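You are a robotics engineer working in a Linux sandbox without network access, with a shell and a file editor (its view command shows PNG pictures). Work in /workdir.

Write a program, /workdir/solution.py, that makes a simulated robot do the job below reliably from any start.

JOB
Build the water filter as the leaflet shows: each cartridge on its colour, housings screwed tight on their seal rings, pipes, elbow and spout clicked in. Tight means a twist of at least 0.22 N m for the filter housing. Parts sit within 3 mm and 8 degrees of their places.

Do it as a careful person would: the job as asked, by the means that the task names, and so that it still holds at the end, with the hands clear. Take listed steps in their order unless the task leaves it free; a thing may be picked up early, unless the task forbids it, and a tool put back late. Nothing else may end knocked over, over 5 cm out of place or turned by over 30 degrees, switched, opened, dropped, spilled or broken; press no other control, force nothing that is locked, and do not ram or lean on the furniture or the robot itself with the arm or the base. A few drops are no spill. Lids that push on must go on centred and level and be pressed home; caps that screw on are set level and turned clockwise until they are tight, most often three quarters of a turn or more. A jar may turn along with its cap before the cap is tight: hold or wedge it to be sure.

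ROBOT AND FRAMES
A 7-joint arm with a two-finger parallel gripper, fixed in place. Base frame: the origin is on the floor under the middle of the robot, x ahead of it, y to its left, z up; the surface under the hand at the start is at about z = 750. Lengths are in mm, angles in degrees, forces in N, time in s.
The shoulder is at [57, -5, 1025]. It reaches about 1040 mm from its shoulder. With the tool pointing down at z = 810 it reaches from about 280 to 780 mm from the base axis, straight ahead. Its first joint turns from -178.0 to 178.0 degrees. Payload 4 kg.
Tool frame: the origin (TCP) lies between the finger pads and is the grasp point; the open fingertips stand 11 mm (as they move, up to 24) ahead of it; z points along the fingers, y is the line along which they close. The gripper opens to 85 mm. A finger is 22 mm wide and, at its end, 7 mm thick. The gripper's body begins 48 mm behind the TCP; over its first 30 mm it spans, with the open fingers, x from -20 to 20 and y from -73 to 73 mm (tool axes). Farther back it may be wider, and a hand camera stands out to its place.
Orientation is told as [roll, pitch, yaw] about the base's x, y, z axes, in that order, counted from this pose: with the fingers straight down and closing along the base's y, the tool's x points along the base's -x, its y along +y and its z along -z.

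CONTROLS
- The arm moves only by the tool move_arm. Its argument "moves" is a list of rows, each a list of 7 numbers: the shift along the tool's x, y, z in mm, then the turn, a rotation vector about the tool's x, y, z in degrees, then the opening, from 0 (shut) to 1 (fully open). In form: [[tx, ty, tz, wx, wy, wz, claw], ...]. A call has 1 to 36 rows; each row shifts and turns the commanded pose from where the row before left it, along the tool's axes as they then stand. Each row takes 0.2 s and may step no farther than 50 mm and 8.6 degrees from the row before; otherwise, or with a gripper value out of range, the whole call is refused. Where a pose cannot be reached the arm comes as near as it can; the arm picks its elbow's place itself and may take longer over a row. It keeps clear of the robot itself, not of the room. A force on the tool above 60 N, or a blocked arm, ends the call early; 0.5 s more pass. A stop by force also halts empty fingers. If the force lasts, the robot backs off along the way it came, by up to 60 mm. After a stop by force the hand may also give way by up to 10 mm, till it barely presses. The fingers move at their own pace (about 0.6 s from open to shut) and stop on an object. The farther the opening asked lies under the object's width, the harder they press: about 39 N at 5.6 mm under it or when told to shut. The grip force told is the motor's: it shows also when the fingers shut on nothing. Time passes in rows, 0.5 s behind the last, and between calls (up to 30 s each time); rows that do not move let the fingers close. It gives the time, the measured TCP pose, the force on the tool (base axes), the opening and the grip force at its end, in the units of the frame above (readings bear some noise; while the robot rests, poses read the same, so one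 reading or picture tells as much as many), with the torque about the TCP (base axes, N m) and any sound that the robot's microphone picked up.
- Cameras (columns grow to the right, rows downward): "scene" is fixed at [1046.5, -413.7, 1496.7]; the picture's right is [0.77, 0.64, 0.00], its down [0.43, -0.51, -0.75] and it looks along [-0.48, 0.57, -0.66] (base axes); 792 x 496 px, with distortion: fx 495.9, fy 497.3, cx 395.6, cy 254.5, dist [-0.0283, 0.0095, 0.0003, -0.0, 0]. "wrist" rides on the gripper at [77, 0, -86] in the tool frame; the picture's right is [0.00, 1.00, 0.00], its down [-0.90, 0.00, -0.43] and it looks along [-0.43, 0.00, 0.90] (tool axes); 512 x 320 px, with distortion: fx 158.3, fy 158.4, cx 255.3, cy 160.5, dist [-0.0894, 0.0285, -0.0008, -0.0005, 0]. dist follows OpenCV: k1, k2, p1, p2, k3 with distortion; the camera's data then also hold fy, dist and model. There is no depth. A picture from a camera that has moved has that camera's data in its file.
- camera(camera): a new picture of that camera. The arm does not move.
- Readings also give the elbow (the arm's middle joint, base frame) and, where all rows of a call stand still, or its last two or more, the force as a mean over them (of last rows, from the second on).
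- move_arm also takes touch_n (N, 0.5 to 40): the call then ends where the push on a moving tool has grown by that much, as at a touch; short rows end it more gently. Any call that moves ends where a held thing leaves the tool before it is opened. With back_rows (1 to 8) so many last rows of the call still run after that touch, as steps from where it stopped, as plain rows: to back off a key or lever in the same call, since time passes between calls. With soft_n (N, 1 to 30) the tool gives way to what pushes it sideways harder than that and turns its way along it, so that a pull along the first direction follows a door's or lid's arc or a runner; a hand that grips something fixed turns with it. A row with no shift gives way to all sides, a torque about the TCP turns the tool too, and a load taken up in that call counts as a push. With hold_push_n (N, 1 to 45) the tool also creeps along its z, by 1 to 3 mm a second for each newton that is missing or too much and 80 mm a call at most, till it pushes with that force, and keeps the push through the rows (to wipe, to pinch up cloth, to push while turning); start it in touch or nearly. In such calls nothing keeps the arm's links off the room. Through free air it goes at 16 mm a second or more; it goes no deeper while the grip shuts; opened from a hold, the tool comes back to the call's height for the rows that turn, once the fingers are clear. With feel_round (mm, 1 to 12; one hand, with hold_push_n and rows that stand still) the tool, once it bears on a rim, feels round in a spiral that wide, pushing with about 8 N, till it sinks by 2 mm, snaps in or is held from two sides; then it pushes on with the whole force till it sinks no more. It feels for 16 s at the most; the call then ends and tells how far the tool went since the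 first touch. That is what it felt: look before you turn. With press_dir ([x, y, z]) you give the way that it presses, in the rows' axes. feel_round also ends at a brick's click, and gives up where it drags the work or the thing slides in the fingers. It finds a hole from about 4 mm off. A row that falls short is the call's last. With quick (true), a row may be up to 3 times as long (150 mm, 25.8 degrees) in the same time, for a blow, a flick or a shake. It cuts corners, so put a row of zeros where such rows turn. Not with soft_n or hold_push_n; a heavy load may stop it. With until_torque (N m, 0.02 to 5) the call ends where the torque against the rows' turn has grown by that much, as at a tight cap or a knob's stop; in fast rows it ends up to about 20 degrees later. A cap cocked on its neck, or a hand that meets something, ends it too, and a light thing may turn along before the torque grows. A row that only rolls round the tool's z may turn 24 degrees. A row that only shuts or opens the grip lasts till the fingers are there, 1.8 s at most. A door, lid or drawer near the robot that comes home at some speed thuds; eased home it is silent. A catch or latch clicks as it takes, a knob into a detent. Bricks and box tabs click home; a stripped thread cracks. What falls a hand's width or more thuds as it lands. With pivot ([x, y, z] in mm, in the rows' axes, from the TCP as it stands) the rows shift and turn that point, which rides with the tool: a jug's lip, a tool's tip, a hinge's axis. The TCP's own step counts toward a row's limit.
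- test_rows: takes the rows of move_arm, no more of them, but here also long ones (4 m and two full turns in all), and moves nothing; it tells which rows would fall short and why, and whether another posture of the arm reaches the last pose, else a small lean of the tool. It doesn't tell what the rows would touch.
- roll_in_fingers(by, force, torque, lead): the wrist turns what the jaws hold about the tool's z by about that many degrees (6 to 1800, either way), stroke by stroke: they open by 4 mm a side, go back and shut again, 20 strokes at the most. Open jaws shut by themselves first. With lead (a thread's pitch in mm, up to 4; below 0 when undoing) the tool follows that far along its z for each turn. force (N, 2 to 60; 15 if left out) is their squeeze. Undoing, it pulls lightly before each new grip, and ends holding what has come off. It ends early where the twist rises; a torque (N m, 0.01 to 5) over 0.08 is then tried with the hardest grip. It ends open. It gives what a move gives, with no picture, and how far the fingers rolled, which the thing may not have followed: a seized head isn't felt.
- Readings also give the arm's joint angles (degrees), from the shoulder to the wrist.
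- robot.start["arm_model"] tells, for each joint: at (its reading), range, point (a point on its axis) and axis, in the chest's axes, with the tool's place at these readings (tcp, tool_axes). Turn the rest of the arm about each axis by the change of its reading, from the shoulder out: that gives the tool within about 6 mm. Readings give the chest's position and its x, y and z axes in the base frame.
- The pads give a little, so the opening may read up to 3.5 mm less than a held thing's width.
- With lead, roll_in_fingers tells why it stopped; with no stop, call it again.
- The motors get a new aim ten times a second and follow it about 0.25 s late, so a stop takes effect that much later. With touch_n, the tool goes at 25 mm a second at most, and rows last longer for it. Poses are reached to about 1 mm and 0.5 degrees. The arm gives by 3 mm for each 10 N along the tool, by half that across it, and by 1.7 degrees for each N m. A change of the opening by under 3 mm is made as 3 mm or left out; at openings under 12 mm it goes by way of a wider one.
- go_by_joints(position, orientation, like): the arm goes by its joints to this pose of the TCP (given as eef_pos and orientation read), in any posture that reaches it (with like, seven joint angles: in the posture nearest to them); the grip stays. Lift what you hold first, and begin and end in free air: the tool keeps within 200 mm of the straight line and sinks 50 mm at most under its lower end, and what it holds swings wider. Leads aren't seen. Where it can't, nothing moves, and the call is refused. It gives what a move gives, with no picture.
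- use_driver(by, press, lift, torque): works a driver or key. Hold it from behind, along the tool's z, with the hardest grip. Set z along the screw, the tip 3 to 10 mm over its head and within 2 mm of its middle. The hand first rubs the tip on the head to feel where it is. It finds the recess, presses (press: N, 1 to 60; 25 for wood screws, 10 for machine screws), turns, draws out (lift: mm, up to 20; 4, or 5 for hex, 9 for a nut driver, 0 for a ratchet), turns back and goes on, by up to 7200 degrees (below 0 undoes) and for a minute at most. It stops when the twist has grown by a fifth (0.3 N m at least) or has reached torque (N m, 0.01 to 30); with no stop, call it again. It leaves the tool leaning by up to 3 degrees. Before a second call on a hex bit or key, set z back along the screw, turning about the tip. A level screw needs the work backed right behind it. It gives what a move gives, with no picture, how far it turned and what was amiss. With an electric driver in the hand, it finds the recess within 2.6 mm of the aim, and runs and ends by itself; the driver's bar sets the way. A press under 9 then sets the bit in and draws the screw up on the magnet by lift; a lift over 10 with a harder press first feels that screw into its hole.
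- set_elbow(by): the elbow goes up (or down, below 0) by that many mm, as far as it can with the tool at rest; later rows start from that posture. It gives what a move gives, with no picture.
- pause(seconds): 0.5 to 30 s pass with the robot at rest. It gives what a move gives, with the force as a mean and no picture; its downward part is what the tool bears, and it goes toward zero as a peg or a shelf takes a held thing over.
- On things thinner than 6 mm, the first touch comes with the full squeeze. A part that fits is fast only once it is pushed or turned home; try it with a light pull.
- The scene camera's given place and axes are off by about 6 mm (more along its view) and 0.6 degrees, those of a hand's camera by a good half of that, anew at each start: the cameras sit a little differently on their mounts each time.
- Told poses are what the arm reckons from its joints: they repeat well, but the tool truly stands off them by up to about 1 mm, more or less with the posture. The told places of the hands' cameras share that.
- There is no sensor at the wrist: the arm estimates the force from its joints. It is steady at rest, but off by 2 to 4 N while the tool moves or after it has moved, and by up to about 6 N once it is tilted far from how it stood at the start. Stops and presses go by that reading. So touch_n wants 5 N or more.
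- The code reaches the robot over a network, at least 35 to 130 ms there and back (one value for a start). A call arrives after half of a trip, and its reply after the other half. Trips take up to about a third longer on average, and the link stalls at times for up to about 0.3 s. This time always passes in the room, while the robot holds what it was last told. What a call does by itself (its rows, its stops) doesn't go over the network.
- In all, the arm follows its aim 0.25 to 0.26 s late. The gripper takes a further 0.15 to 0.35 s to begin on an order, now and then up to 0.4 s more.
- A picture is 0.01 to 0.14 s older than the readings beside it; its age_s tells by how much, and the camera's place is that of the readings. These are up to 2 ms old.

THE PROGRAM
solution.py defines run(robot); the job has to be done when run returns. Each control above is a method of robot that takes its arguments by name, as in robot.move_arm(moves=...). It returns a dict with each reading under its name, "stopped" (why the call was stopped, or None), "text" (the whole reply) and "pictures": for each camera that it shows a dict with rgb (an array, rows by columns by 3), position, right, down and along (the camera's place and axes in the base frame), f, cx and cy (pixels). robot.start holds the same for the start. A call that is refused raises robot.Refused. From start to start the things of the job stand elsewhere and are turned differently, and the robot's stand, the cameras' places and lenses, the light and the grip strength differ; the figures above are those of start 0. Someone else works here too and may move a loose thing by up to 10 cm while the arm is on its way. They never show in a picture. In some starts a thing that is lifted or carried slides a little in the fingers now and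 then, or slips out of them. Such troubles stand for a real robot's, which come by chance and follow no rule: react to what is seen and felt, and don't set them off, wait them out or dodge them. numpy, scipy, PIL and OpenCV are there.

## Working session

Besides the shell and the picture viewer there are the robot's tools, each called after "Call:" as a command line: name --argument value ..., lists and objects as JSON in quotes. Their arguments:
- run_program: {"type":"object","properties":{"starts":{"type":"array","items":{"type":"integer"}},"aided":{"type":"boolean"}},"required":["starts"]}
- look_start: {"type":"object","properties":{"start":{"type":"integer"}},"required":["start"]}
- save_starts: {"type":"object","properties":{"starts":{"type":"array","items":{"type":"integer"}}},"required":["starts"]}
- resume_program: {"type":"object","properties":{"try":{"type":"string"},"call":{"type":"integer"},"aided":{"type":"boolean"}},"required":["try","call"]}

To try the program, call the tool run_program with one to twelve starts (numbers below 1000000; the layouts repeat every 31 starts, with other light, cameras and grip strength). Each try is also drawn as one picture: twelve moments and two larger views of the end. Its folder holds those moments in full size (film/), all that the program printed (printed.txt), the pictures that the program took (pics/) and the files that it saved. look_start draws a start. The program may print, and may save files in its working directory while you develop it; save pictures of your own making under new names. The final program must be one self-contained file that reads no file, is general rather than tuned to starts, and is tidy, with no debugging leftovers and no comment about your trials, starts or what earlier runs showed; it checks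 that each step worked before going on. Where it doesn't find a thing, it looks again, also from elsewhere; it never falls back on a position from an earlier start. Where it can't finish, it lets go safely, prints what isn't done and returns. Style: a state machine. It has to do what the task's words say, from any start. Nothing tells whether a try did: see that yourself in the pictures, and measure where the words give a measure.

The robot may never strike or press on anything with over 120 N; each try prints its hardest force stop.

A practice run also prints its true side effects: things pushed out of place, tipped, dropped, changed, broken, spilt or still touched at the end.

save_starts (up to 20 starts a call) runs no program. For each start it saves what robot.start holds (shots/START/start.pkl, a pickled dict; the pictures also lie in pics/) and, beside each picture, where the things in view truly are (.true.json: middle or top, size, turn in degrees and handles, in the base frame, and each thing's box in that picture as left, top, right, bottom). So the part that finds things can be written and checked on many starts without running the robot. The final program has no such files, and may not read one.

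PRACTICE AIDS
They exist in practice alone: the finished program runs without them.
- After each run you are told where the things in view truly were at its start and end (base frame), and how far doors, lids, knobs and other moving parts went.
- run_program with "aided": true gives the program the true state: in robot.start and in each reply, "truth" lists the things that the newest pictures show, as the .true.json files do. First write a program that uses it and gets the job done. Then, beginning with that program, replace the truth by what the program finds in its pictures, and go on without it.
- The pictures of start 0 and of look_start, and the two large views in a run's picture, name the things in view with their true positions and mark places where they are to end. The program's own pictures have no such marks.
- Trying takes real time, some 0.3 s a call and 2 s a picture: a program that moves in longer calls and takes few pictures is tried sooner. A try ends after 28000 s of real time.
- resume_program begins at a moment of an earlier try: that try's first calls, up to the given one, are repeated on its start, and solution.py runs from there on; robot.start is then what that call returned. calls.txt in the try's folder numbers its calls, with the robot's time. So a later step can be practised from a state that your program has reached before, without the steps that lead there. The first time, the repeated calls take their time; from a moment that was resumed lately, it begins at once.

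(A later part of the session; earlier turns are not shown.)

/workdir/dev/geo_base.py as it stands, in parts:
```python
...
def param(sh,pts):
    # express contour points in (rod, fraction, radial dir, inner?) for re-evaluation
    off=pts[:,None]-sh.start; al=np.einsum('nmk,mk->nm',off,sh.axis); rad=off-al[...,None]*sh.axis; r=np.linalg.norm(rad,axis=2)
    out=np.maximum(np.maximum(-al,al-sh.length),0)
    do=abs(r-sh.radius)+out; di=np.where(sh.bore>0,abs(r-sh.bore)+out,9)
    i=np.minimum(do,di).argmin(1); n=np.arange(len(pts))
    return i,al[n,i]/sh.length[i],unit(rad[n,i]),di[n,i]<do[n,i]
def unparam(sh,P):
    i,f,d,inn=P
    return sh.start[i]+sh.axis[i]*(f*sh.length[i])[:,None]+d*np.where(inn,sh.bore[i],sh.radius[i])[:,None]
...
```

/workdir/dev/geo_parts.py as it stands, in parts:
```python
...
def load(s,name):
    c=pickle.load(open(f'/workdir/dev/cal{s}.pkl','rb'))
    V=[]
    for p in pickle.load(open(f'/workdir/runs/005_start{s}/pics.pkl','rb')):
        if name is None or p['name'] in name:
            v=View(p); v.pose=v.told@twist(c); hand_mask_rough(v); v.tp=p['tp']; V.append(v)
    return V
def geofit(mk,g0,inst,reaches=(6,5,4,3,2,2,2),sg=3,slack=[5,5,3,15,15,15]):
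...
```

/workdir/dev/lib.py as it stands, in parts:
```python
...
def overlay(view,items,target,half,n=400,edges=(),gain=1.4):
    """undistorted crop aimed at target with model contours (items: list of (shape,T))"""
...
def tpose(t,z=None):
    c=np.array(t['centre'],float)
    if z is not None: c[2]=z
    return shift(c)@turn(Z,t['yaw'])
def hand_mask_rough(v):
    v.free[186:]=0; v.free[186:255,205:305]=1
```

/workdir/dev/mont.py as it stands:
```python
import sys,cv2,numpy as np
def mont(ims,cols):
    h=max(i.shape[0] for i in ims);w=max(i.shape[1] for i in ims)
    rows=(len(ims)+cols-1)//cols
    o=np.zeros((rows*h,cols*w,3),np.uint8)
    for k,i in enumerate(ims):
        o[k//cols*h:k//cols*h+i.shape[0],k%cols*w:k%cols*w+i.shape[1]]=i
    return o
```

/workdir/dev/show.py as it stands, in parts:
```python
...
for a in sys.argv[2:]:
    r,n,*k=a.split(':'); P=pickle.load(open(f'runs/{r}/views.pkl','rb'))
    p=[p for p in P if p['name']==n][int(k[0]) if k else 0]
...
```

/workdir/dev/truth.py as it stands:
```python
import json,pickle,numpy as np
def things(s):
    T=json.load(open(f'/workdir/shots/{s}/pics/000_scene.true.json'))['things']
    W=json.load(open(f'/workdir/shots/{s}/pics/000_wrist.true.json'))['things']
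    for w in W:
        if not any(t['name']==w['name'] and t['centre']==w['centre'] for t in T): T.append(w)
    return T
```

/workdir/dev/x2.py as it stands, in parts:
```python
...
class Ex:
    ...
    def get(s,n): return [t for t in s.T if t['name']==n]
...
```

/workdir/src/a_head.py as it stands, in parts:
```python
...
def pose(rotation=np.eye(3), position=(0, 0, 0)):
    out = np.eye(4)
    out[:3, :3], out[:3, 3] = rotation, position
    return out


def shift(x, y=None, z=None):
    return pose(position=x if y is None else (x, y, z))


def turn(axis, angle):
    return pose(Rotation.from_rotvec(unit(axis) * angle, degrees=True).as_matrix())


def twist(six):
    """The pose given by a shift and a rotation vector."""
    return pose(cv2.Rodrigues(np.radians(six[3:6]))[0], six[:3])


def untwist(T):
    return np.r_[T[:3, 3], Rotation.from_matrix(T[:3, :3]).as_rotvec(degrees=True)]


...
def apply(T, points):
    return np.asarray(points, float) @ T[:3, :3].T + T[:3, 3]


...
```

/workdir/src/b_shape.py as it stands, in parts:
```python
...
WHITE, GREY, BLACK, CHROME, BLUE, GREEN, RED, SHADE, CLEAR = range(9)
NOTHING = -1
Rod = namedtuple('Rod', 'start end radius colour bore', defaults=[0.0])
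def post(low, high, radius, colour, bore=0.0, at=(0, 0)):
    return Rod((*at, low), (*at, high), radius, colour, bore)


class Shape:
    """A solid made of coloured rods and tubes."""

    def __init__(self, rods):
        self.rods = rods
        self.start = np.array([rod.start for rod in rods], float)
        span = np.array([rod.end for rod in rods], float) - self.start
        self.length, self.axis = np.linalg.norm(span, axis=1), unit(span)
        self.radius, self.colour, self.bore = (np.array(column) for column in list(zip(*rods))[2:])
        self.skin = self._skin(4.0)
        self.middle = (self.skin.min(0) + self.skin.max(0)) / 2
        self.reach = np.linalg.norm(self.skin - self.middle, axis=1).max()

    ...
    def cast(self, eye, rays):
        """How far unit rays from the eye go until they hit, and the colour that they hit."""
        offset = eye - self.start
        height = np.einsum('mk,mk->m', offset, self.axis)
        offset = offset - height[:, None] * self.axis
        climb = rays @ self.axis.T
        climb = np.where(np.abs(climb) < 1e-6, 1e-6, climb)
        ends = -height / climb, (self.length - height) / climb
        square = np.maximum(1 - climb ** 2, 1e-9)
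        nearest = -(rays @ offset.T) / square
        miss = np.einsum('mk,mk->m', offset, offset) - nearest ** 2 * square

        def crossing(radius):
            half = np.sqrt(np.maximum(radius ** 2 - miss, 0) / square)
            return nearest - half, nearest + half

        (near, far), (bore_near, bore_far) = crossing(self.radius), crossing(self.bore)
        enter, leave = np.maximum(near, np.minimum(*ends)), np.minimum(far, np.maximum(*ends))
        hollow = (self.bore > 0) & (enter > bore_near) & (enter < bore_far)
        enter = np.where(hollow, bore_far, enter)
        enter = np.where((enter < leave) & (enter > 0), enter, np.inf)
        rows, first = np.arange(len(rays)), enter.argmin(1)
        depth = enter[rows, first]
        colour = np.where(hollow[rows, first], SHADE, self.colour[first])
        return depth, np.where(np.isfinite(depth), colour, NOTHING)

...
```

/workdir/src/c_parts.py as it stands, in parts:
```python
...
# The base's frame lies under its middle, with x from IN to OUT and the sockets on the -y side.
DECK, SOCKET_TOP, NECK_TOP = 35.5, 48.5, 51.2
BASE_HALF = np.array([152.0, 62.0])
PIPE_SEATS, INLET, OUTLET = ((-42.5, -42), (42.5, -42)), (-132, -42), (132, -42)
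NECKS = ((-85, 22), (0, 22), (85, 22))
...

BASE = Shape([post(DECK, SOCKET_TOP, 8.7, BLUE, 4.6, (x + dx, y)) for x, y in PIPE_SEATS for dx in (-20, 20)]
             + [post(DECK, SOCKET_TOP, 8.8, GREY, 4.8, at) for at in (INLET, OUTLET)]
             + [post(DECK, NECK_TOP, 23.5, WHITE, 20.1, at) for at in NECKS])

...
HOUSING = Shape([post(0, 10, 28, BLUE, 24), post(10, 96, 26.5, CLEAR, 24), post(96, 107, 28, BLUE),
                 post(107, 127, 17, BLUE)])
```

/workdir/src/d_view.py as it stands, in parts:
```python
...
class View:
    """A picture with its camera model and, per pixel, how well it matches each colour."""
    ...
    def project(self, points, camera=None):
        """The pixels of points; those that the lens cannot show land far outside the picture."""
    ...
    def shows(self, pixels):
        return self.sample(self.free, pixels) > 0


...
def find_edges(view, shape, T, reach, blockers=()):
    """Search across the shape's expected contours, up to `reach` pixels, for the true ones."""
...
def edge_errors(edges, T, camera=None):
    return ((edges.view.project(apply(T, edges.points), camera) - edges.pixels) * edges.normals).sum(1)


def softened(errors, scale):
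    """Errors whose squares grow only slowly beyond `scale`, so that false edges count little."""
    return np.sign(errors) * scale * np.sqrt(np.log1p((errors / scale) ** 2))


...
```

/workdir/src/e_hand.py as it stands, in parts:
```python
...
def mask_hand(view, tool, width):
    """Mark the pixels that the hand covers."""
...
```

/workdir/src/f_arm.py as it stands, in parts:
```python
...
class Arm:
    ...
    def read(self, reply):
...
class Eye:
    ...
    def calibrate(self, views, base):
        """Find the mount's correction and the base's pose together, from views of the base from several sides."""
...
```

```bash
cd /workdir; cat dev/geo_parts.py; cat > dev/t.py <<'EOF'
exec(open('/workdir/dev/lib.py').read())
P=pickle.load(open('runs/009_start60/views.pkl','rb'))
def mkview(d):
    v=View(dict(right=d['told'][:3,0],down=d['told'][:3,1],along=d['told'][:3,2],position=d['told'][:3,3],f=d['focus'][0],fy=d['focus'][1],cx=d['centre'][0],cy=d['centre'][1],dist=d['lens'],rgb=d['rgb']))
    v.pose=d['pose']; v.tool=d['tool']; v.width=d['width']; mask_hand(v,v.tool,v.width); return v
T=shift(584.3,38.3,755)
ims=[overlay(mkview(p),[(HOUSING,T)],apply(T,[0,0,70]),80,500) for p in P if p['name'] in('hside','filter housing')]
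cv2.imwrite('dev/z.png',mont(ims,3))
EOF
python3 dev/t.py
```

```text
exec(open('/workdir/dev/geo_base.py').read().split("if __name__")[0])
def load(s,name):
    c=pickle.load(open(f'/workdir/dev/cal{s}.pkl','rb'))
    V=[]
    for p in pickle.load(open(f'/workdir/runs/005_start{s}/pics.pkl','rb')):
        if name is None or p['name'] in name:
            v=View(p); v.pose=v.told@twist(c); hand_mask_rough(v); v.tp=p['tp']; V.append(v)
    return V
def geofit(mk,g0,inst,reaches=(6,5,4,3,2,2,2),sg=3,slack=[5,5,3,15,15,15]):
    ng=len(g0); g0=np.array(g0,float); x=np.r_[g0,np.zeros(6*len(inst))]; mid=mk(g0).middle
    PT=lambda x,k: about(apply(inst[k][0],mid),twist(x[ng+6*k:][:6]))@inst[k][0]
    for it,reach in enumerate(reaches):
        sh=mk(x[:ng]); E=[[find_edges(v,sh,PT(x,k),reach) for v in V] for k,(T,V) in enumerate(inst)]
        PP=[[param(sh,e.points) for e in ee] for ee in E]
        def res(x):
            sh=mk(x[:ng]); r=[]
            for k in range(len(inst)):
                for e,pp in zip(E[k],PP[k]):
                    if len(e.points): r.append(softened(edge_errors(e._replace(points=unparam(sh,pp)),PT(x,k)),reach/4)*np.sqrt(e.weights)/.5)
            return np.concatenate(r+[(x[:ng]-g0)/(sg if it>1 else .05),x[ng:]/np.tile(slack,len(inst))])
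        x=least_squares(res,x,max_nfev=5).x
    print(x[:ng],'med',np.median(abs(res(x)))*.5)
    for k in range(len(inst)): print('  ',apply(PT(x,k),mid),PT(x,k)[:3,2],x[ng+6*k:][:6])
    return mk(x[:ng]),[PT(x,k) for k in range(len(inst))],E
def mkpipe(g):
    d,h,s,rs,rb,zb,rbar=g
    return Shape([r for x in(-d,d) for r in(post(0,s,rs,WHITE,0,(x,0)),post(s,h,rb,WHITE,0,(x,0)))]+[Rod((-d,0,zb),(d,0,zb),rbar,BLUE)])
def mkelbow(g):
    h,s,rs,rb,za,ra,la,lc,rc=g
    return Shape([post(0,s,rs,GREY),post(s,h,rb,GREY),Rod((0,0,za),(-la,0,za),ra,GREY),Rod((-la,0,za),(-lc,0,za),rc,RED)])
def mkspout(g):
    s,rs,c,rc,rt,zt,R,ze=g
    a=np.radians(np.linspace(0,180,9)); arc=[(0,-R+R*np.cos(t),zt+R*np.sin(t)) for t in a]+[(0,-2*R,ze)]
    return Shape([post(0,s,rs,CHROME),post(s,c,rc,CHROME),post(c,zt,rt,CHROME)]+[Rod(p,q,rt,CHROME) for p,q in zip(arc,arc[1:])])
def bestinit(sh,t,V,rests):
    out=[]
    for Rr in rests:
        T=tpose(t)@Rr@shift(-sh.middle); f=fit_pose(sh,T,V,[5,5,3,10,10,10]); out.append((f.support,f.pose))
    print([round(o[0],2) for o in out])
    return max(out,key=lambda o:o[0])[1]
if __name__=='__main__':
    ims=[]
    for name,mk,g0,rests in [('link pipe',mkpipe,[20,37,11,4,8,29,6.5],[np.eye(4)]),
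        ('inlet elbow',mkelbow,[37,11,4,7.5,29,7,26,29,8],[turn(Z,a)@turn(X,b) for a in(0,90,180,270) for b in(90,-90)]),
        ('filter spout',mkspout,[12,4,40,10,5,114,25,105],[turn(Z,a)@turn(Y,b) for a in(0,90,180,270) for b in(90,-90)])]:
        inst=[]
        for s in (29,18):
            VV=load(s,[name]); 
            for t in things(s):
                if t['name']==name:
                    V=[v for v in VV if np.linalg.norm((v.tp-t['centre'])[:2])<40]
                    if V:
                        if name=='link pipe': V+=[v for v in load(s,['base']) if v.shows(v.project(np.array([[t['centre']]],float))).all()]
                        inst.append((bestinit(mk(g0),t,V,rests),V))
        sh,Ts,E=geofit(mk,g0,inst)
        for k in (0,-1) if name!='filter spout' else (0,):
            for j in ((0,1,2) if name=='filter spout' else (1,-1)): ims.append(overlay(inst[k][1][j],[(sh,Ts[k])],apply(Ts[k],sh.middle),sh.reach*1.2,400,[E[k][j]]))
    cv2.imwrite('/workdir/dev/z.png',mont(ims,4))
```

View /workdir/dev/z.png

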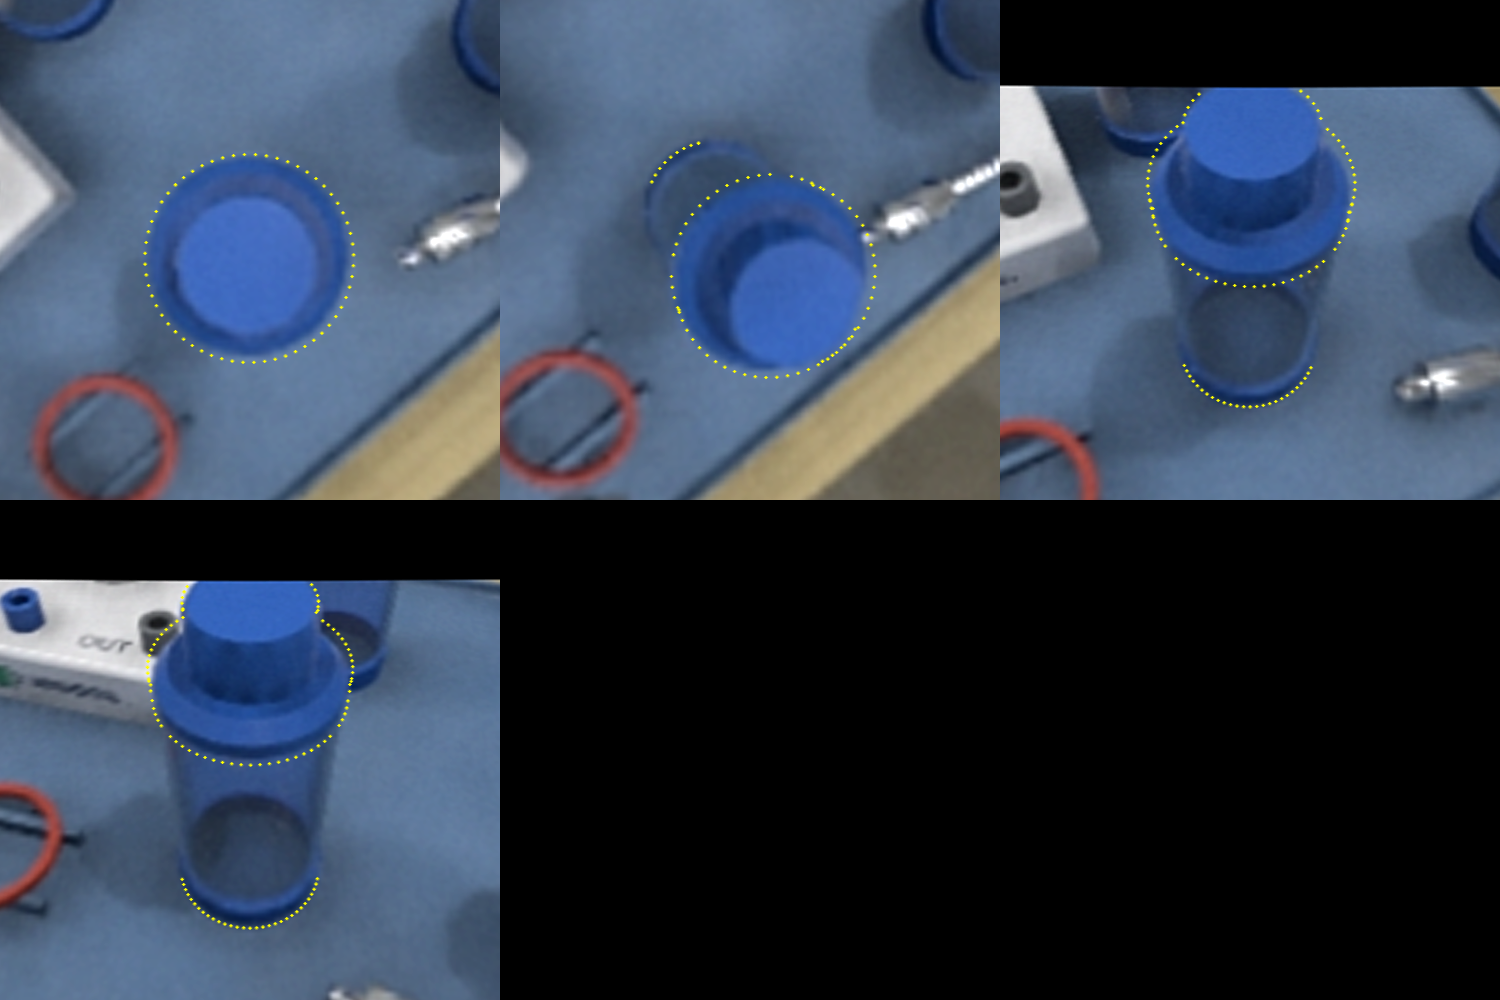

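```bash
cd /workdir; cat dev/geo_base.py | head -16; sed -i 's/DECK, SOCKET_TOP, NECK_TOP = 35.5, 48.5, 51.2/DECK, SOCKET_TOP, NECK_TOP = 36.0, 50.0, 53.0/; s/BASE_HALF = np.array(\[152.0, 62.0\])/BASE_HALF = np.array([155.0, 64.0])/' src/c_parts.py
cat >> dev/lib.py <<'EOF'
def mkview(d,white=None):
    v=View(dict(right=d['told'][:3,0],down=d['told'][:3,1],along=d['told'][:3,2],position=d['told'][:3,3],f=d['focus'][0],fy=d['focus'][1],cx=d['centre'][0],cy=d['centre'][1],dist=d['lens'],rgb=d['rgb']),white)
    v.pose=d['pose']; v.tool=d['tool']; v.width=d['width']; v.name=d.get('name'); v.d=d; mask_hand(v,v.tool,v.width); return v
EOF
cat > dev/geo2.py <<'EOF'
exec(open('/workdir/dev/geo_parts.py').read().split("if __name__")[0])
def mkbase(g):
    y1,a,b,c,y2,n,rs,bs,rg,bg,rn,bn=g
    return Shape([post(36,50,rs,BLUE,bs,(x,y1)) for x in(-b,-a,a,b)]+[post(36,50,rg,GREY,bg,(x,y1)) for x in(-c,c)]+[post(36,53,rn,WHITE,bn,(x,y2)) for x in(-n,0,n)])
RUNS=['007_start29','008_start29','008_start60','008_start91','009_start29','009_start60']
def fitbase(V,g0,B0,free=1):
    g0=np.array(g0,float); n=len(g0); sl=np.r_[np.full(n,2. if free else .001),5,5,.3,.05,.05,2,4,4,4,.4,.4,.4]; sl[0]=.001
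    x=np.zeros(len(sl))
    for reach in (6,4,3,2,2):
        sh=mkbase(g0+x[:n])
        for v in V: v.pose=v.told@twist(x[n+6:])
        E=[find_edges(v,sh,B0@twist(x[n:n+6]),reach) for v in V]; PP=[param(sh,e.points) for e in E]
        def res(x):
            sh=mkbase(g0+x[:n])
            return np.concatenate([softened(edge_errors(e._replace(points=unparam(sh,pp)),B0@twist(x[n:n+6]),e.view.told@twist(x[n+6:])),reach/4)*np.sqrt(e.weights)/.5 for e,pp in zip(E,PP)]+[x/sl])
        x=least_squares(res,x,max_nfev=4).x
    print(g0+x[:n],x[n:n+6],x[n+6:],'%.3f'%np.median(abs(res(x))*.5)); return x[n+6:],B0@twist(x[n:n+6])
if __name__=='__main__':
    for r in RUNS:
        V=[mkview(p) for p in pickle.load(open(f'runs/{r}/views.pkl','rb')) if p['name']=='cal']
        fitbase(V,[-42,22.5,62.5,132,22,85,8.7,4.6,8.8,4.8,23.5,20.1],shift(532,264,755)@turn(Z,-45))
EOF
python3 dev/geo2.py
```

```text
exec(open('/workdir/dev/lib.py').read())
names=['top','x1','x2','ys','bh','br','bb','xg','yg','gh','gr','gb','xn','yn','nh','nr','nb']
g0=np.array([29,21.5,61.5,-41,43,9,5,130,-41,47,8,4.5,85,21,48,24,20.5])
def mk(g):
    top,x1,x2,ys,bh,br,bb,xg,yg,gh,gr,gb,xn,yn,nh,nr,nb=g
    return Shape([post(top,bh,br,BLUE,bb,(x,ys)) for x in(-x2,-x1,x1,x2)]+[post(top,gh,gr,GREY,gb,(x,yg)) for x in(-xg,xg)]+[post(top,nh,nr,WHITE,nb,(x,yn)) for x in(-xn,0,xn)])
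def param(sh,pts):
    # express contour points in (rod, fraction, radial dir, inner?) for re-evaluation
    off=pts[:,None]-sh.start; al=np.einsum('nmk,mk->nm',off,sh.axis); rad=off-al[...,None]*sh.axis; r=np.linalg.norm(rad,axis=2)
    out=np.maximum(np.maximum(-al,al-sh.length),0)
    do=abs(r-sh.radius)+out; di=np.where(sh.bore>0,abs(r-sh.bore)+out,9)
    i=np.minimum(do,di).argmin(1); n=np.arange(len(pts))
    return i,al[n,i]/sh.length[i],unit(rad[n,i]),di[n,i]<do[n,i]
def unparam(sh,P):
    i,f,d,inn=P
    return sh.start[i]+sh.axis[i]*(f*sh.length[i])[:,None]+d*np.where(inn,sh.bore[i],sh.radius[i])[:,None]Traceback (most recent call last):
  File "/workdir/dev/geo2.py", line 1, in <module>
    exec(open('/workdir/dev/geo_parts.py').read().split("if __name__")[0])
    ~~~~^^^^^^^^^^^^^^^^^^^^^^^^^^^^^^^^^^^^^^^^^^^^^^^^^^^^^^^^^^^^^^^^^^
  File "<string>", line 1
    exec(open('/workdir/dev/geo_base.py').read().split("
                                                       ^
SyntaxError: unterminated string literal (detected at line 1)
```

```bash
cd /workdir; (echo "exec(open('/workdir/dev/lib.py').read())"; sed -n '7,16p' dev/geo_base.py; echo; sed -n '/^def geofit/,/return mk/p' dev/geo_parts.py) > dev/geolib.py; sed -i "1s#.*#exec(open('/workdir/dev/geolib.py').read())#" dev/geo2.py; python3 dev/geo2.py
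```

```text
[-42.    22.5   62.51 131.99  21.74  84.86   8.64   4.53   8.47   4.95  35.31  20.06] [-0.71  0.4  -0.78 -0.03  0.03  0.16] [-1.59  1.73 -4.37  0.12  0.23 -0.15] 0.204
[-42.    22.44  62.3  131.71  21.57  84.61   8.6    4.52   8.48   4.8   35.72  20.  ] [-0.74  0.45 -0.69 -0.03  0.03  0.18] [-1.66  1.46 -3.96  0.1   0.26 -0.16] 0.197
[-42.    22.42  62.18 131.49  21.5   84.5    8.64   4.65   8.49   5.04  23.81  20.09] [ 0.22  0.56 -0.3  -0.02 -0.01 -0.14] [ 0.86  0.65  3.02  0.18 -0.06  0.21] 0.177
[-42.    22.34  62.13 131.54  21.48  84.33   8.6    4.51   8.57   4.97  34.96  20.02] [-0.44  0.09  0.1  -0.02  0.    0.01] [-3.08  2.4  -4.85 -0.45  0.28 -0.18] 0.220
[-42.    22.49  62.4  131.84  21.69  84.77   8.62   4.5    8.45   4.86  35.34  20.04] [-0.67  0.44 -0.73 -0.03  0.03  0.09] [-1.6   1.62 -4.24  0.12  0.22 -0.07] 0.198
[-42.    22.42  62.2  131.51  21.5   84.46   8.64   4.71   8.55   5.04  22.55  20.06] [ 0.22  0.59 -0.25 -0.01 -0.01 -0.13] [ 0.84  0.63  2.98  0.18 -0.05  0.18] 0.170
```

```bash
cd /workdir; cat > dev/t.py <<'EOF'
exec(open('/workdir/dev/geo2.py').read().split("if __name")[0])
def fit2(V,sh,B0,sf,sk,sc):
    sl=np.r_[5,5,.3,.05,.05,2,4,4,4,.4,.4,.4,sf,sk,sc,sc,.3,np.tile([.3]*3+[.04]*3,len(V))]; x=np.zeros(len(sl))
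    f0,l0,c0=V[0].d['focus'],V[0].d['lens'],V[0].d['centre']
    def setv(x):
        for v,o in zip(V,x[17:].reshape(-1,6)): v.pose=v.told@twist(x[6:12])@twist(o); v.focus=f0*(1+x[12]/100); v.lens=l0+[x[13]/100,0,0,0,0]; v.centre=c0+x[14:16]
    for reach in (6,4,3,2,2):
        setv(x); E=[find_edges(v,sh,B0@twist(x[:6]),reach) for v in V]
        def res(x):
            setv(x); return np.concatenate([softened(edge_errors(e,B0@twist(x[:6]))+x[16],reach/4)*np.sqrt(e.weights)/.5 for e in E]+[x/sl])
        x=least_squares(res,x,max_nfev=4).x
    print(x[:6],x[6:12],x[12:17],'%.1f'%(res(x)**2).sum(), abs(x[17:].reshape(-1,6)[:,:3]).max().round(2))
sh=mkbase([-42,22.5,62.5,132,22,85,8.6,4.6,8.5,4.9,23.5,20.1])
for r in RUNS[1:4]:
    V=[mkview(p) for p in pickle.load(open(f'runs/{r}/views.pkl','rb')) if p['name']=='cal']
    for a in((.001,.001,.001),(1,.001,.001),(1,2,2)): fit2(V,sh,shift(532,264,755)@turn(Z,-45),*a)
EOF
python3 dev/t.py
```

```text
[-0.67  0.23 -0.3  -0.03  0.03  0.16] [-1.62  2.22 -5.08  0.21  0.25 -0.14] [-0.    0.   -0.    0.    0.02] 409.4 0.34
[-0.68  0.24 -0.3  -0.03  0.03  0.15] [-1.59  2.28 -4.71  0.22  0.24 -0.13] [-0.19  0.   -0.    0.    0.02] 408.2 0.36
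[-0.65  0.25 -0.31 -0.03  0.03  0.16] [-1.98  2.45 -5.41  0.2   0.16 -0.12] [ 0.07  0.16 -0.49  0.19  0.02] 408.2 0.32
[ 0.23  0.36 -0.2  -0.01 -0.   -0.  ] [0.74 0.96 1.84 0.18 0.01 0.09] [ 0.   -0.   -0.   -0.   -0.01] 440.1 0.37
[ 0.26  0.35 -0.22 -0.01  0.   -0.  ] [0.72 0.82 1.27 0.15 0.02 0.09] [ 0.29  0.   -0.    0.   -0.01] 436.7 0.37
[ 0.28  0.36 -0.23 -0.01  0.    0.02] [ 0.32  0.7   1.35  0.19 -0.08  0.08] [ 0.26  0.08 -0.61 -0.18 -0.01] 438.8 0.37
[-0.42 -0.13 -0.2  -0.02  0.02 -0.04] [-3.1   2.47 -5.96 -0.48  0.28 -0.13] [ 0.    0.   -0.   -0.    0.01] 490.4 0.29
[-0.42 -0.13 -0.2  -0.02  0.02 -0.04] [-3.11  2.45 -6.12 -0.48  0.28 -0.13] [ 0.08  0.   -0.   -0.    0.01] 495.1 0.29
[-0.38 -0.12 -0.22 -0.02  0.03 -0.01] [-3.76  2.05 -5.25 -0.23  0.12 -0.13] [-0.26  0.21 -0.94 -0.99  0.01] 481.2 0.3
```

```bash
cd /workdir; python3 - <<'EOF'
import re
p='src/b_shape.py'; s=open(p).read()
s=s.replace('''    def __init__(self, rods):
        self.rods = rods
''','''    def __init__(self, rods, backdrop=NOTHING):
        self.rods, self.backdrop = rods, backdrop
''').replace("colour, NOTHING)","colour, self.backdrop)")
open(p,'w').write(s)
p='src/c_parts.py'; s=open(p).read()
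s=s.replace("8.7, BLUE, 4.6","8.6, BLUE, 4.6").replace("8.8, GREY, 4.8","8.5, GREY, 4.9").replace("20.1, at) for at in NECKS])","20.1, at) for at in NECKS], backdrop=WHITE)")
open(p,'w').write(s)
EOF
cat >> dev/lib.py <<'EOF'
class FakeEye(Eye):
    def __init__(s): s.correction=np.eye(4)
    def place(s,v): v.pose=v.told@s.correction
def recal(V,cal,B0):
    e=FakeEye(); B=e.calibrate(cal,B0)
    for v in V: e.place(v)
    return B,e.correction
EOF
cat > dev/geo3.py <<'EOF'
exec(open('/workdir/dev/geolib.py').read())
D={}
for r in ['007_start29','008_start29','008_start60','008_start91','009_start60']:
    V=[mkview(p) for p in pickle.load(open(f'runs/{r}/views.pkl','rb'))]
    B,c=recal(V,[v for v in V if v.name=='cal'],shift(532,264,755)@turn(Z,-45)); print(r,untwist(c),B[:3,3]); D[r]=V
for s in (29,18):
    V=[]
    for p in pickle.load(open(f'/workdir/runs/005_start{s}/pics.pkl','rb')):
        v=View(p); hand_mask_rough(v); v.tp=p['tp']; v.name=p['name']; V.append(v)
    B,c=recal(V,[v for v in V if v.name=='base'],tpose([t for t in things(s) if t['name']=='filter base'][0],755)); print(s,untwist(c),B[:3,3],[v.name for v in V]); D[s]=V
for V in D.values():
    for v in V: v.match=v.tray=v.wood=v.d=None
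pickle.dump({k:[{n:getattr(v,n,None) for n in('told','pose','tool','width','rgb','focus','centre','lens','name','tp','free')} for v in V] for k,V in D.items()},open('dev/geo.pkl','wb'))
EOF
python3 dev/geo3.py
```

```text
007_start29 [-1.57  1.88 -4.57  0.15  0.21 -0.1 ] [531.63 264.68 754.2 ]
008_start29 [-1.6   1.63 -4.56  0.12  0.22 -0.09] [531.6  264.67 754.03]
008_start60 [0.79 0.57 2.22 0.13 0.   0.07] [532.45 264.16 754.45]
008_start91 [-3.07  1.97 -5.55 -0.56  0.27 -0.12] [531.57 264.21 754.31]
009_start60 [0.7  0.71 2.21 0.17 0.01 0.11] [532.46 264.16 754.42]
29 [-1.45  1.51 -4.43  0.14  0.13 -0.08] [531.7  264.49 753.8 ] ['high', 'base', 'base', 'base', 'base', 'base', 'base', 'base', 'base', 'base', 'base', 'base', 'base', 'base', 'inlet elbow', 'inlet elbow', 'inlet elbow', 'link pipe', 'link pipe', 'link pipe', 'link pipe', 'link pipe', 'link pipe', 'filter spout', 'filter spout', 'filter spout']
18 [ 0.64 -0.02 -0.1   0.39  0.23  0.1 ] [470.57 310.23 754.2 ] ['high', 'base', 'base', 'base', 'base', 'base', 'base', 'base', 'base', 'base', 'base', 'base', 'base', 'base', 'inlet elbow', 'inlet elbow', 'inlet elbow', 'link pipe', 'link pipe', 'link pipe', 'link pipe', 'link pipe', 'link pipe']
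```

```bash
cd /workdir; cat > dev/geo4.py <<'EOF'
exec(open('/workdir/dev/geolib.py').read())
D=pickle.load(open('dev/geo.pkl','rb'))
def views(r,names):
    out=[]
    for d in D[r]:
        if d['name'] in names:
            d=dict(d); 
            if d['tool'] is None: d['tool']=np.eye(4); d['width']=85
            v=mkview(d); v.free=d['free']; v.tp=d['tp']; out.append(v)
    return out
def mkpipe(g):
    d,h,s,rs,rb,zb,rbar=g
    return Shape([r for x in(-d,d) for r in(post(0,s,rs,WHITE,0,(x,0)),post(s,h,rb,WHITE,0,(x,0)))]+[Rod((-d+7,0,zb),(d-7,0,zb),rbar,BLUE)])
def mkhouse(g):
    f,rf,s0,s1,rs,rc,h=g
    return Shape([post(0,f,rf,BLUE,24.5),post(f,s0,rs-.6,CLEAR,24),post(s0,s1,rs,BLUE),post(s1,h,rc,BLUE)])
def mkring(g): return Shape([post(0,g[0],g[1],RED,g[2])])
def mkcart(g): return Shape([post(0,g[0],g[1],BLACK,g[2])])
def mkelbow(g):
    h,s,rs,rb,za,ra,la,lc,rc=g
    return Shape([post(0,s,rs,GREY),post(s,h,rb,GREY),Rod((0,0,za),(-la,0,za),ra,GREY),Rod((-la,0,za),(-lc,0,za),rc,RED)])
ims=[]
def go(mk,g0,inst,slack,show):
    sh,Ts,E=geofit(mk,g0,inst,slack=slack)
    for k,j in show: ims.append(overlay(inst[k][1][j],[(sh,Ts[k])],apply(Ts[k],sh.middle),sh.reach*1.15,380,[E[k][j]]))
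flat=[3,3,.05,.1,.1,8]
if __name__=='__main__':
    T=shift(584.3,38.3,754.6)
    go(mkhouse,[8,28,101,107,27,17.3,127],[(T,views('009_start60',['hside','filter housing'])),(T,views('007_start29',['filter housing','house0','house1']))],flat,[(0,1),(0,3),(1,3)])
    go(mkring,[5,29,24.5],[(shift(428,159,763.6),views('007_start29',['seal ring','ring0']))]+[(shift(361,226,763.6),views(r,['seal ring'])[:2]+views(r,['ring0'])[:1]) for r in('008_start29','008_start60')],flat,[(0,2)])
    go(mkcart,[100,19.3,5],[(shift(320,397,754.6),views(r,['carbon cartridge'])) for r in('007_start29','008_start60','008_start91')],flat,[(0,1)])
    V=views(29,['link pipe','base'])
    go(mkpipe,[20,37,11,4.3,8,29,6.3],[(shift(407,412,754.6)@turn(Z,81),V[-6:-3]+views('007_start29',['link pipe'])),(shift(392,279,754.6)@turn(Z,130),V[-3:]+V[:-6]+views('008_start29',['ring0'])[:1])],flat,[(0,1),(1,-1),(1,6)])
    cv2.imwrite('dev/z.png',mont(ims,4))
EOF
python3 dev/geo4.py
```

```text
[  8.    27.61  99.56 103.43  27.41  16.86 126.89] med 0.16975102542914322
   [584.32  38.65 818.08] [-0. -0.  1.] [ 0.02  0.35 -0.02  0.06 -0.01 -0.11]
   [583.88  38.99 818.12] [-0. -0.  1.] [-0.42  0.69  0.02  0.04 -0.    2.16]
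[ 4.6  29.02 24.31] med 0.18975714808314662
   [427.22 159.5  766.14] [-0.  0.  1.] [-0.78  0.5   0.04 -0.01 -0.   -0.94]
   [360.1  226.89 766.1 ] [-0. -0.  1.] [-0.9   0.89 -0.    0.01 -0.01 -2.3 ]
   [360.57 226.47 766.14] [-0. -0.  1.] [-0.43  0.47  0.04  0.01 -0.02  1.59]
[97.71 19.33  4.61] med 0.12174701563471142
   [319.11 398.39 804.6 ] [-0. -0.  1.] [-0.89  1.39 -0.    0.02 -0.    2.58]
   [319.84 397.91 804.6 ] [0. 0. 1.] [-0.16  0.91  0.   -0.01  0.01 -0.08]
   [318.89 397.78 804.6 ] [-0. -0.  1.] [-1.11  0.78 -0.    0.02 -0.01 -1.23]
[20.17 34.03 12.02  3.09  7.93 29.53  6.19] med 0.24064231398902913
   [406.58 412.51 773.08] [-0.  0.  1.] [-0.42  0.51 -0.02 -0.01 -0.04  0.46]
   [391.93 279.96 773.12] [ 0. -0.  1.] [-0.07  0.96  0.02  0.09  0.02  0.66]
```

View /workdir/dev/z.png

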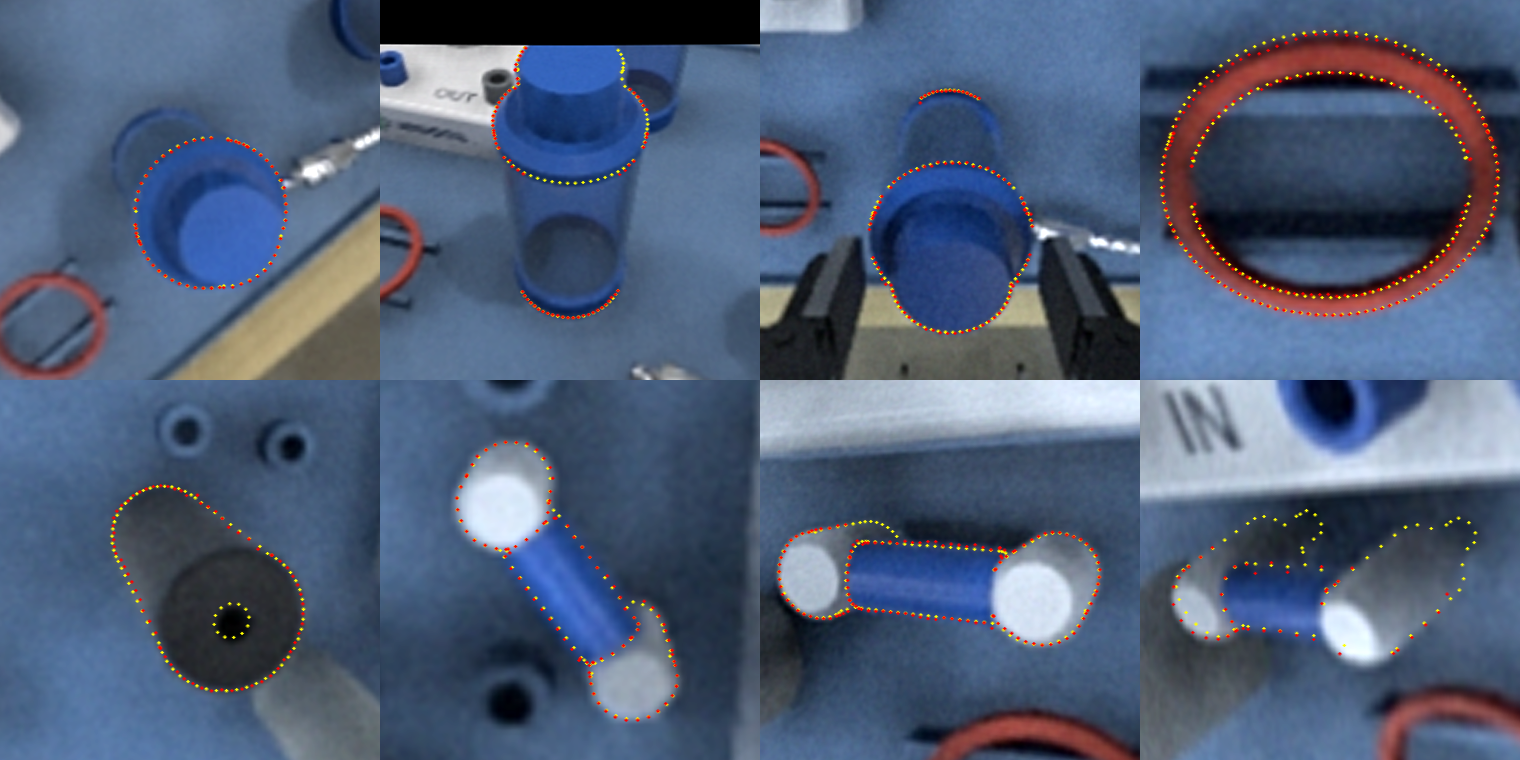

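```bash
cd /workdir
python3 - <<'EOF'
exec(open('/workdir/dev/lib.py').read())
P=pickle.load(open('runs/006_start3/pics.pkl','rb'))
for p in P: print(p['name'],np.array(p['tp']),p['w'],np.array(p['position']),np.array(p['along']))
ims=[cv2.resize(cv2.convertScaleAbs(p['rgb'][:,:,::-1],alpha=1.3),None,fx=.75,fy=.75,interpolation=cv2.INTER_AREA) for p in P]
cv2.imwrite('dev/z.png',mont(ims,4))
for s in range(31):
    T=things(s); b=[t for t in T if t['name']=='filter base'][0]; B=tpose(b,755)
    st=pickle.load(open(f'shots/{s}/start.pkl','rb'))
    print(s,np.array(st['eef_pos']).round(),np.array(st['chest position']).round(),'necks r',np.hypot(*apply(B,[[x,22,0] for x in(-85,0,85)])[:,:2].T).round(),'in/out',np.hypot(*apply(B,[[x,-42,0] for x in(-132,132)])[:,:2].T).round(),b['yaw'])
EOF
```

```text
start [ 434.6 -178.4 1089.6] 85.2 [ 358.2 -178.3 1175. ] [ 0.43  0.   -0.9 ]
high [ 545.7  109.4 1085.4] 85.2 [ 582.6  146.2 1187.5] [-0.13 -0.13 -0.98]
base [594.5 159.7 924.7] 85.2 [ 648.2  215.  1010.2] [-0.3  -0.31 -0.9 ]
base [657.7 181.6 924.8] 85.2 [ 583.8  199.8 1010.5] [ 0.42 -0.1  -0.9 ]
base [615.1 181.1 924.8] 85.2 [ 625.   190.9 1038.4] [ 0.11  0.12 -0.99]
base [614.  238.  925.3] 85.2 [ 648.4  169.2 1010. ] [-0.19  0.39 -0.9 ]
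base [600.2 223.5 924.8] 85.2 [645.2 132.4 978.6] [-0.31  0.64 -0.7 ]
survey [398.8 443.7 952.5] 85.2 [ 434.1  482.8 1054.3] [-0.12 -0.14 -0.98]
survey [281.1 320.8 952.5] 85.2 [ 315.4  360.2 1054.3] [-0.12 -0.14 -0.98]
survey [391.5 216.3 951.7] 85.2 [ 437.6  240.9 1053.8] [-0.16 -0.08 -0.98]
survey [511.9 336.2 951.7] 85.2 [ 555.8  364.7 1053.6] [-0.15 -0.1  -0.98]
survey [508.6 112.1 952.1] 85.2 [ 559.3  123.9 1054.4] [-0.17 -0.04 -0.98]
survey [630.1   5.  952. ] 85.2 [ 682.2    5.7 1053.9] [-0.18  0.   -0.98]
survey [ 752.3 -105.6  951.6] 85.2 [ 804.4 -112.6 1054. ] [-0.18  0.03 -0.98]
survey [863.    9.6 944.8] 85.2 [ 898.7   10.6 1053.4] [-0.03 -0.   -1.  ]
survey [748.  120.1 951.7] 85.2 [ 799.2  128.7 1054.2] [-0.17 -0.03 -0.98]
0 [ 448.  103. 1092.] [   0.   -0. 1025.] necks r [701. 723. 755.] in/out [629. 719.] -46.0
1 [ 361.  285. 1017.] [   0.   -0. 1025.] necks r [754. 728. 711.] in/out [831. 770.] 133.0
2 [ 458.  -40. 1095.] [   0.   -0. 1025.] necks r [584. 602. 631.] in/out [515. 596.] -45.0
3 [ 435. -178. 1090.] [  -0.   -0. 1025.] necks r [662. 696. 739.] in/out [586. 714.] -44.0
4 [ 321.  299. 1073.] [  -0.    0. 1025.] necks r [654. 679. 713.] in/out [581. 681.] -45.0
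5 [ 243.  390. 1026.] [  -0.   -0. 1025.] necks r [599. 608. 628.] in/out [536. 585.] -45.0
6 [ 312.  338. 1066.] [   0.    0. 1025.] necks r [644. 663. 692.] in/out [574. 656.] -45.0
7 [ 509.  -18. 1033.] [   0.   -0. 1025.] necks r [687. 699. 721.] in/out [621. 678.] -45.0
8 [ 285.  361. 1094.] [   0.    0. 1025.] necks r [703. 726. 759.] in/out [631. 724.] -45.0
9 [ 427. -152. 1084.] [   0.   -0. 1025.] necks r [668. 698. 738.] in/out [593. 710.] -45.0
10 [ 198.  320. 1106.] [   0.    0. 1025.] necks r [605. 632. 669.] in/out [532. 640.] -45.0
11 [ 276.  368. 1046.] [  -0.    0. 1025.] necks r [637. 650. 673.] in/out [570. 632.] -45.0
12 [ 445.  116. 1073.] [   0.    0. 1024.] necks r [637. 651. 676.] in/out [569. 636.] -45.0
13 [ 292.  355. 1087.] [  -0.    0. 1025.] necks r [635. 641. 659.] in/out [573. 613.] -45.0
14 [ 140.  349. 1104.] [  -0.    0. 1025.] necks r [687. 699. 721.] in/out [621. 678.] -45.0
15 [ 204.  412. 1075.] [   0.   -0. 1025.] necks r [637. 650. 673.] in/out [570. 632.] -45.0
16 [ 266.  348. 1099.] [   0.    0. 1025.] necks r [703. 726. 759.] in/out [631. 724.] -45.0
17 [ 352.  296. 1085.] [  -0.    0. 1025.] necks r [668. 698. 738.] in/out [593. 710.] -45.0
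18 [ 439.  135. 1067.] [  -0.   -0. 1025.] necks r [578. 587. 608.] in/out [514. 565.] -46.0
19 [ 348.  301. 1081.] [  -0.   -0. 1025.] necks r [594. 615. 646.] in/out [524. 612.] -45.0
20 [ 313.  337. 1087.] [   0.   -0. 1025.] necks r [632. 643. 664.] in/out [567. 622.] -45.0
21 [ 442.  317. 1041.] [  -0.   -0. 1025.] necks r [687. 699. 721.] in/out [621. 678.] -45.0
22 [ 298.  350. 1090.] [   0.   -0. 1025.] necks r [743. 760. 785.] in/out [674. 745.] -45.0
23 [ 460.   10. 1110.] [   0.    0. 1025.] necks r [637. 650. 673.] in/out [570. 632.] -45.0
24 [ 181.  378. 1093.] [  -0.   -0. 1025.] necks r [708. 734. 769.] in/out [635. 737.] -45.0
25 [ 479.  246. 1082.] [  -0.   -0. 1025.] necks r [594. 615. 646.] in/out [524. 612.] -45.0
26 [ 289.  337. 1107.] [   0.    0. 1025.] necks r [585. 592. 611.] in/out [523. 566.] -45.0
27 [ 373.  206. 1084.] [  -0.   -0. 1025.] necks r [627. 633. 651.] in/out [564. 606.] -45.0
28 [ 521.    7. 1010.] [  -0.    0. 1024.] necks r [687. 699. 721.] in/out [621. 678.] -45.0
29 [ 528.  -77. 1051.] [  -0.    0. 1025.] necks r [594. 615. 646.] in/out [524. 612.] -45.0
30 [ 391.  266. 1011.] [   0.   -0. 1025.] necks r [599. 625. 661.] in/out [527. 631.] -46.0
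```

View /workdir/dev/z.png

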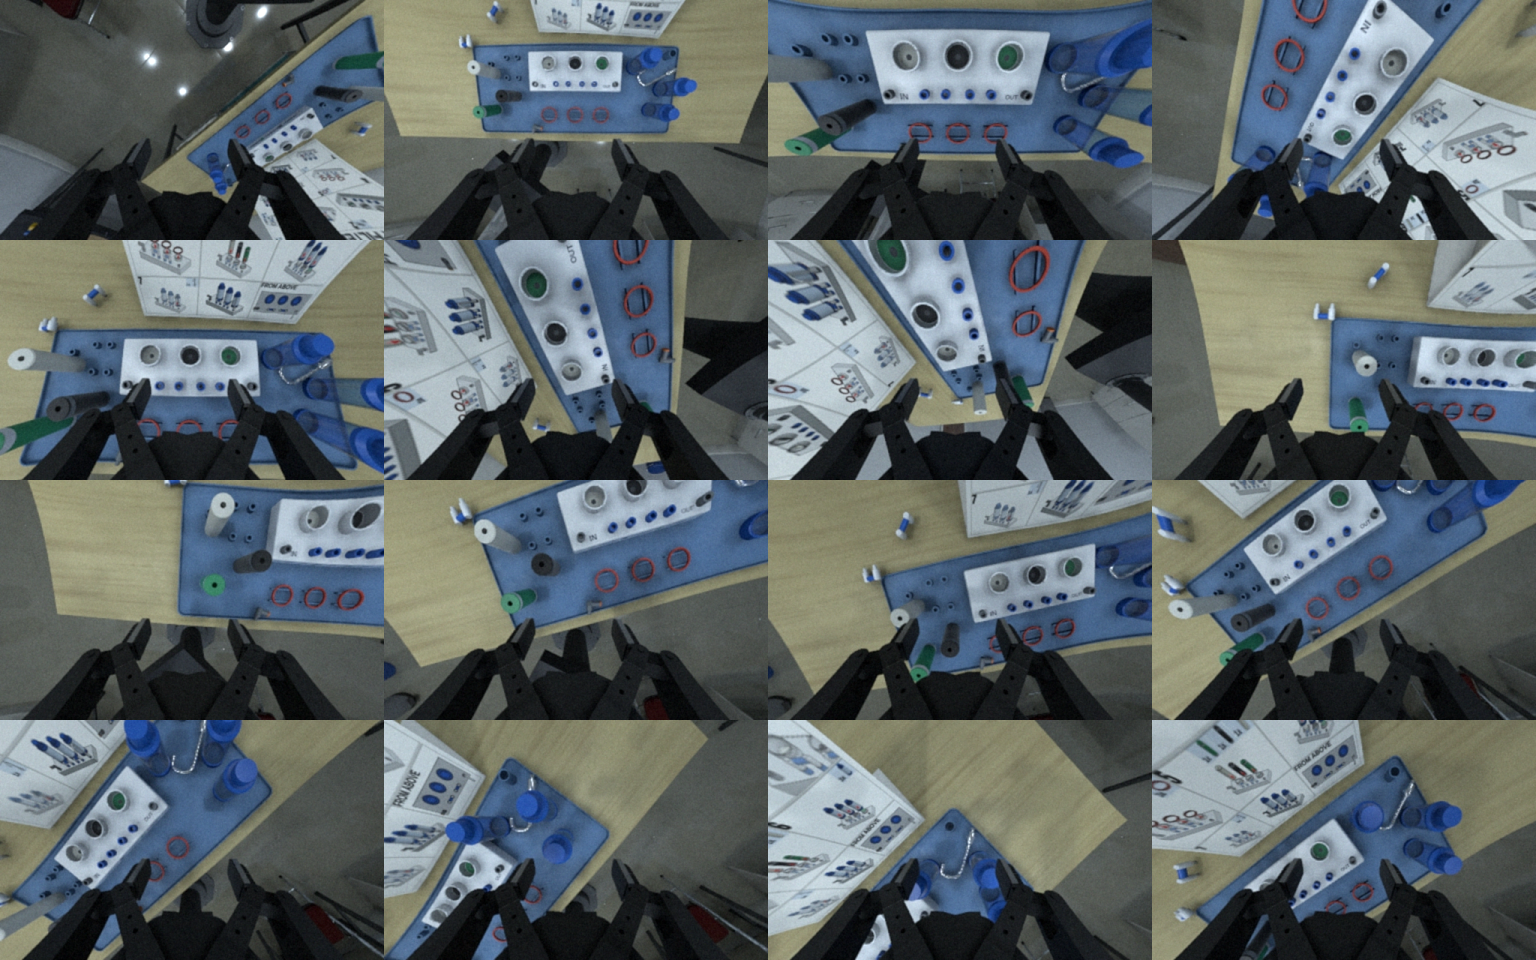

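```bash
cd /workdir; cat > dev/survey.py <<'EOF'
exec(open('/workdir/dev/lib.py').read())
LAY=[1,3,5,6,14,16,20,22,24,26]
def survey(s,cal=True):
    V=[]; white=None
    P=pickle.load(open(f'/workdir/runs/006_start{s}/pics.pkl','rb'))
    white=View(P[1]).white
    for p in P:
        v=View(p,white); v.name=p['name']; v.tool=pose(np.array(p['tR']),p['tp']); v.width=p['w']; mask_hand(v,v.tool,v.width); V.append(v)
    if not cal: return V,None
    B,c=recal(V,[v for v in V if v.name=='base'],tpose([t for t in things(s) if t['name']=='filter base'][0],755))
    for v in V: mask_hand(v,v.tool,v.width)
    return V,B
def ortho(V,F,x0,x1,y0,y1,z,k=1.5):
    G=np.dstack(np.meshgrid(np.arange(x0,x1,1/k),np.arange(y1,y0,-1/k))); G=apply(F,np.dstack([G,np.full(G.shape[:2],z)]))
    acc=0; W=1e-30
    for v in V:
        uv=v.project(G); d=np.linalg.norm(G-v.pose[:3,3],axis=2); w=(v.shows(uv)*((v.pose[2,3]-G[...,2])/d)**16*(200/d)**3)[...,None]
        acc=acc+w*cv2.remap(v.rgb,uv.astype(np.float32),None,cv2.INTER_CUBIC)/np.exp(v.white[2]); W=W+w
    return np.uint8(np.clip(acc/W*260,0,255))[:,:,::-1].copy()
if __name__=='__main__':
    ims=[]
    for s in (1,5):
        V,B=survey(s); t=[t for t in things(s) if 'tray' in t['name']]; print(t)
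        F=tpose(t[0],755) if t else B@shift(0,-60,0)
        im=ortho(V,F,-400,400,-180,180,8,1.9)
        for x in range(-350,400,50): cv2.line(im,(int((x+400)*1.9),0),(int((x+400)*1.9),12),(0,0,255)); cv2.putText(im,str(x),(int((x+400)*1.9),24),0,.4,(0,0,255))
        for y in range(-150,200,50): cv2.line(im,(0,int((180-y)*1.9)),(12,int((180-y)*1.9)),(0,0,255)); cv2.putText(im,str(y),(14,int((180-y)*1.9)),0,.4,(0,0,255))
        ims.append(im)
    cv2.imwrite('dev/z.png',mont(ims,1))
EOF
python3 dev/survey.py
```

```text
[{'name': 'filter kit tray', 'centre': [552.0, 357.0, 770.0], 'size': [740.0, 320.0, 41.0], 'yaw': -47.0, 'tilt': 0, 'foot_top_z': [750.0, 791.0], 'box': [323, 188, 558, 491]}]
[{'name': 'filter kit tray', 'centre': [439.0, 292.0, 770.0], 'size': [740.0, 320.0, 41.0], 'yaw': -45.0, 'tilt': 0, 'foot_top_z': [750.0, 791.0], 'box': [149, 210, 650, 510]}]
```

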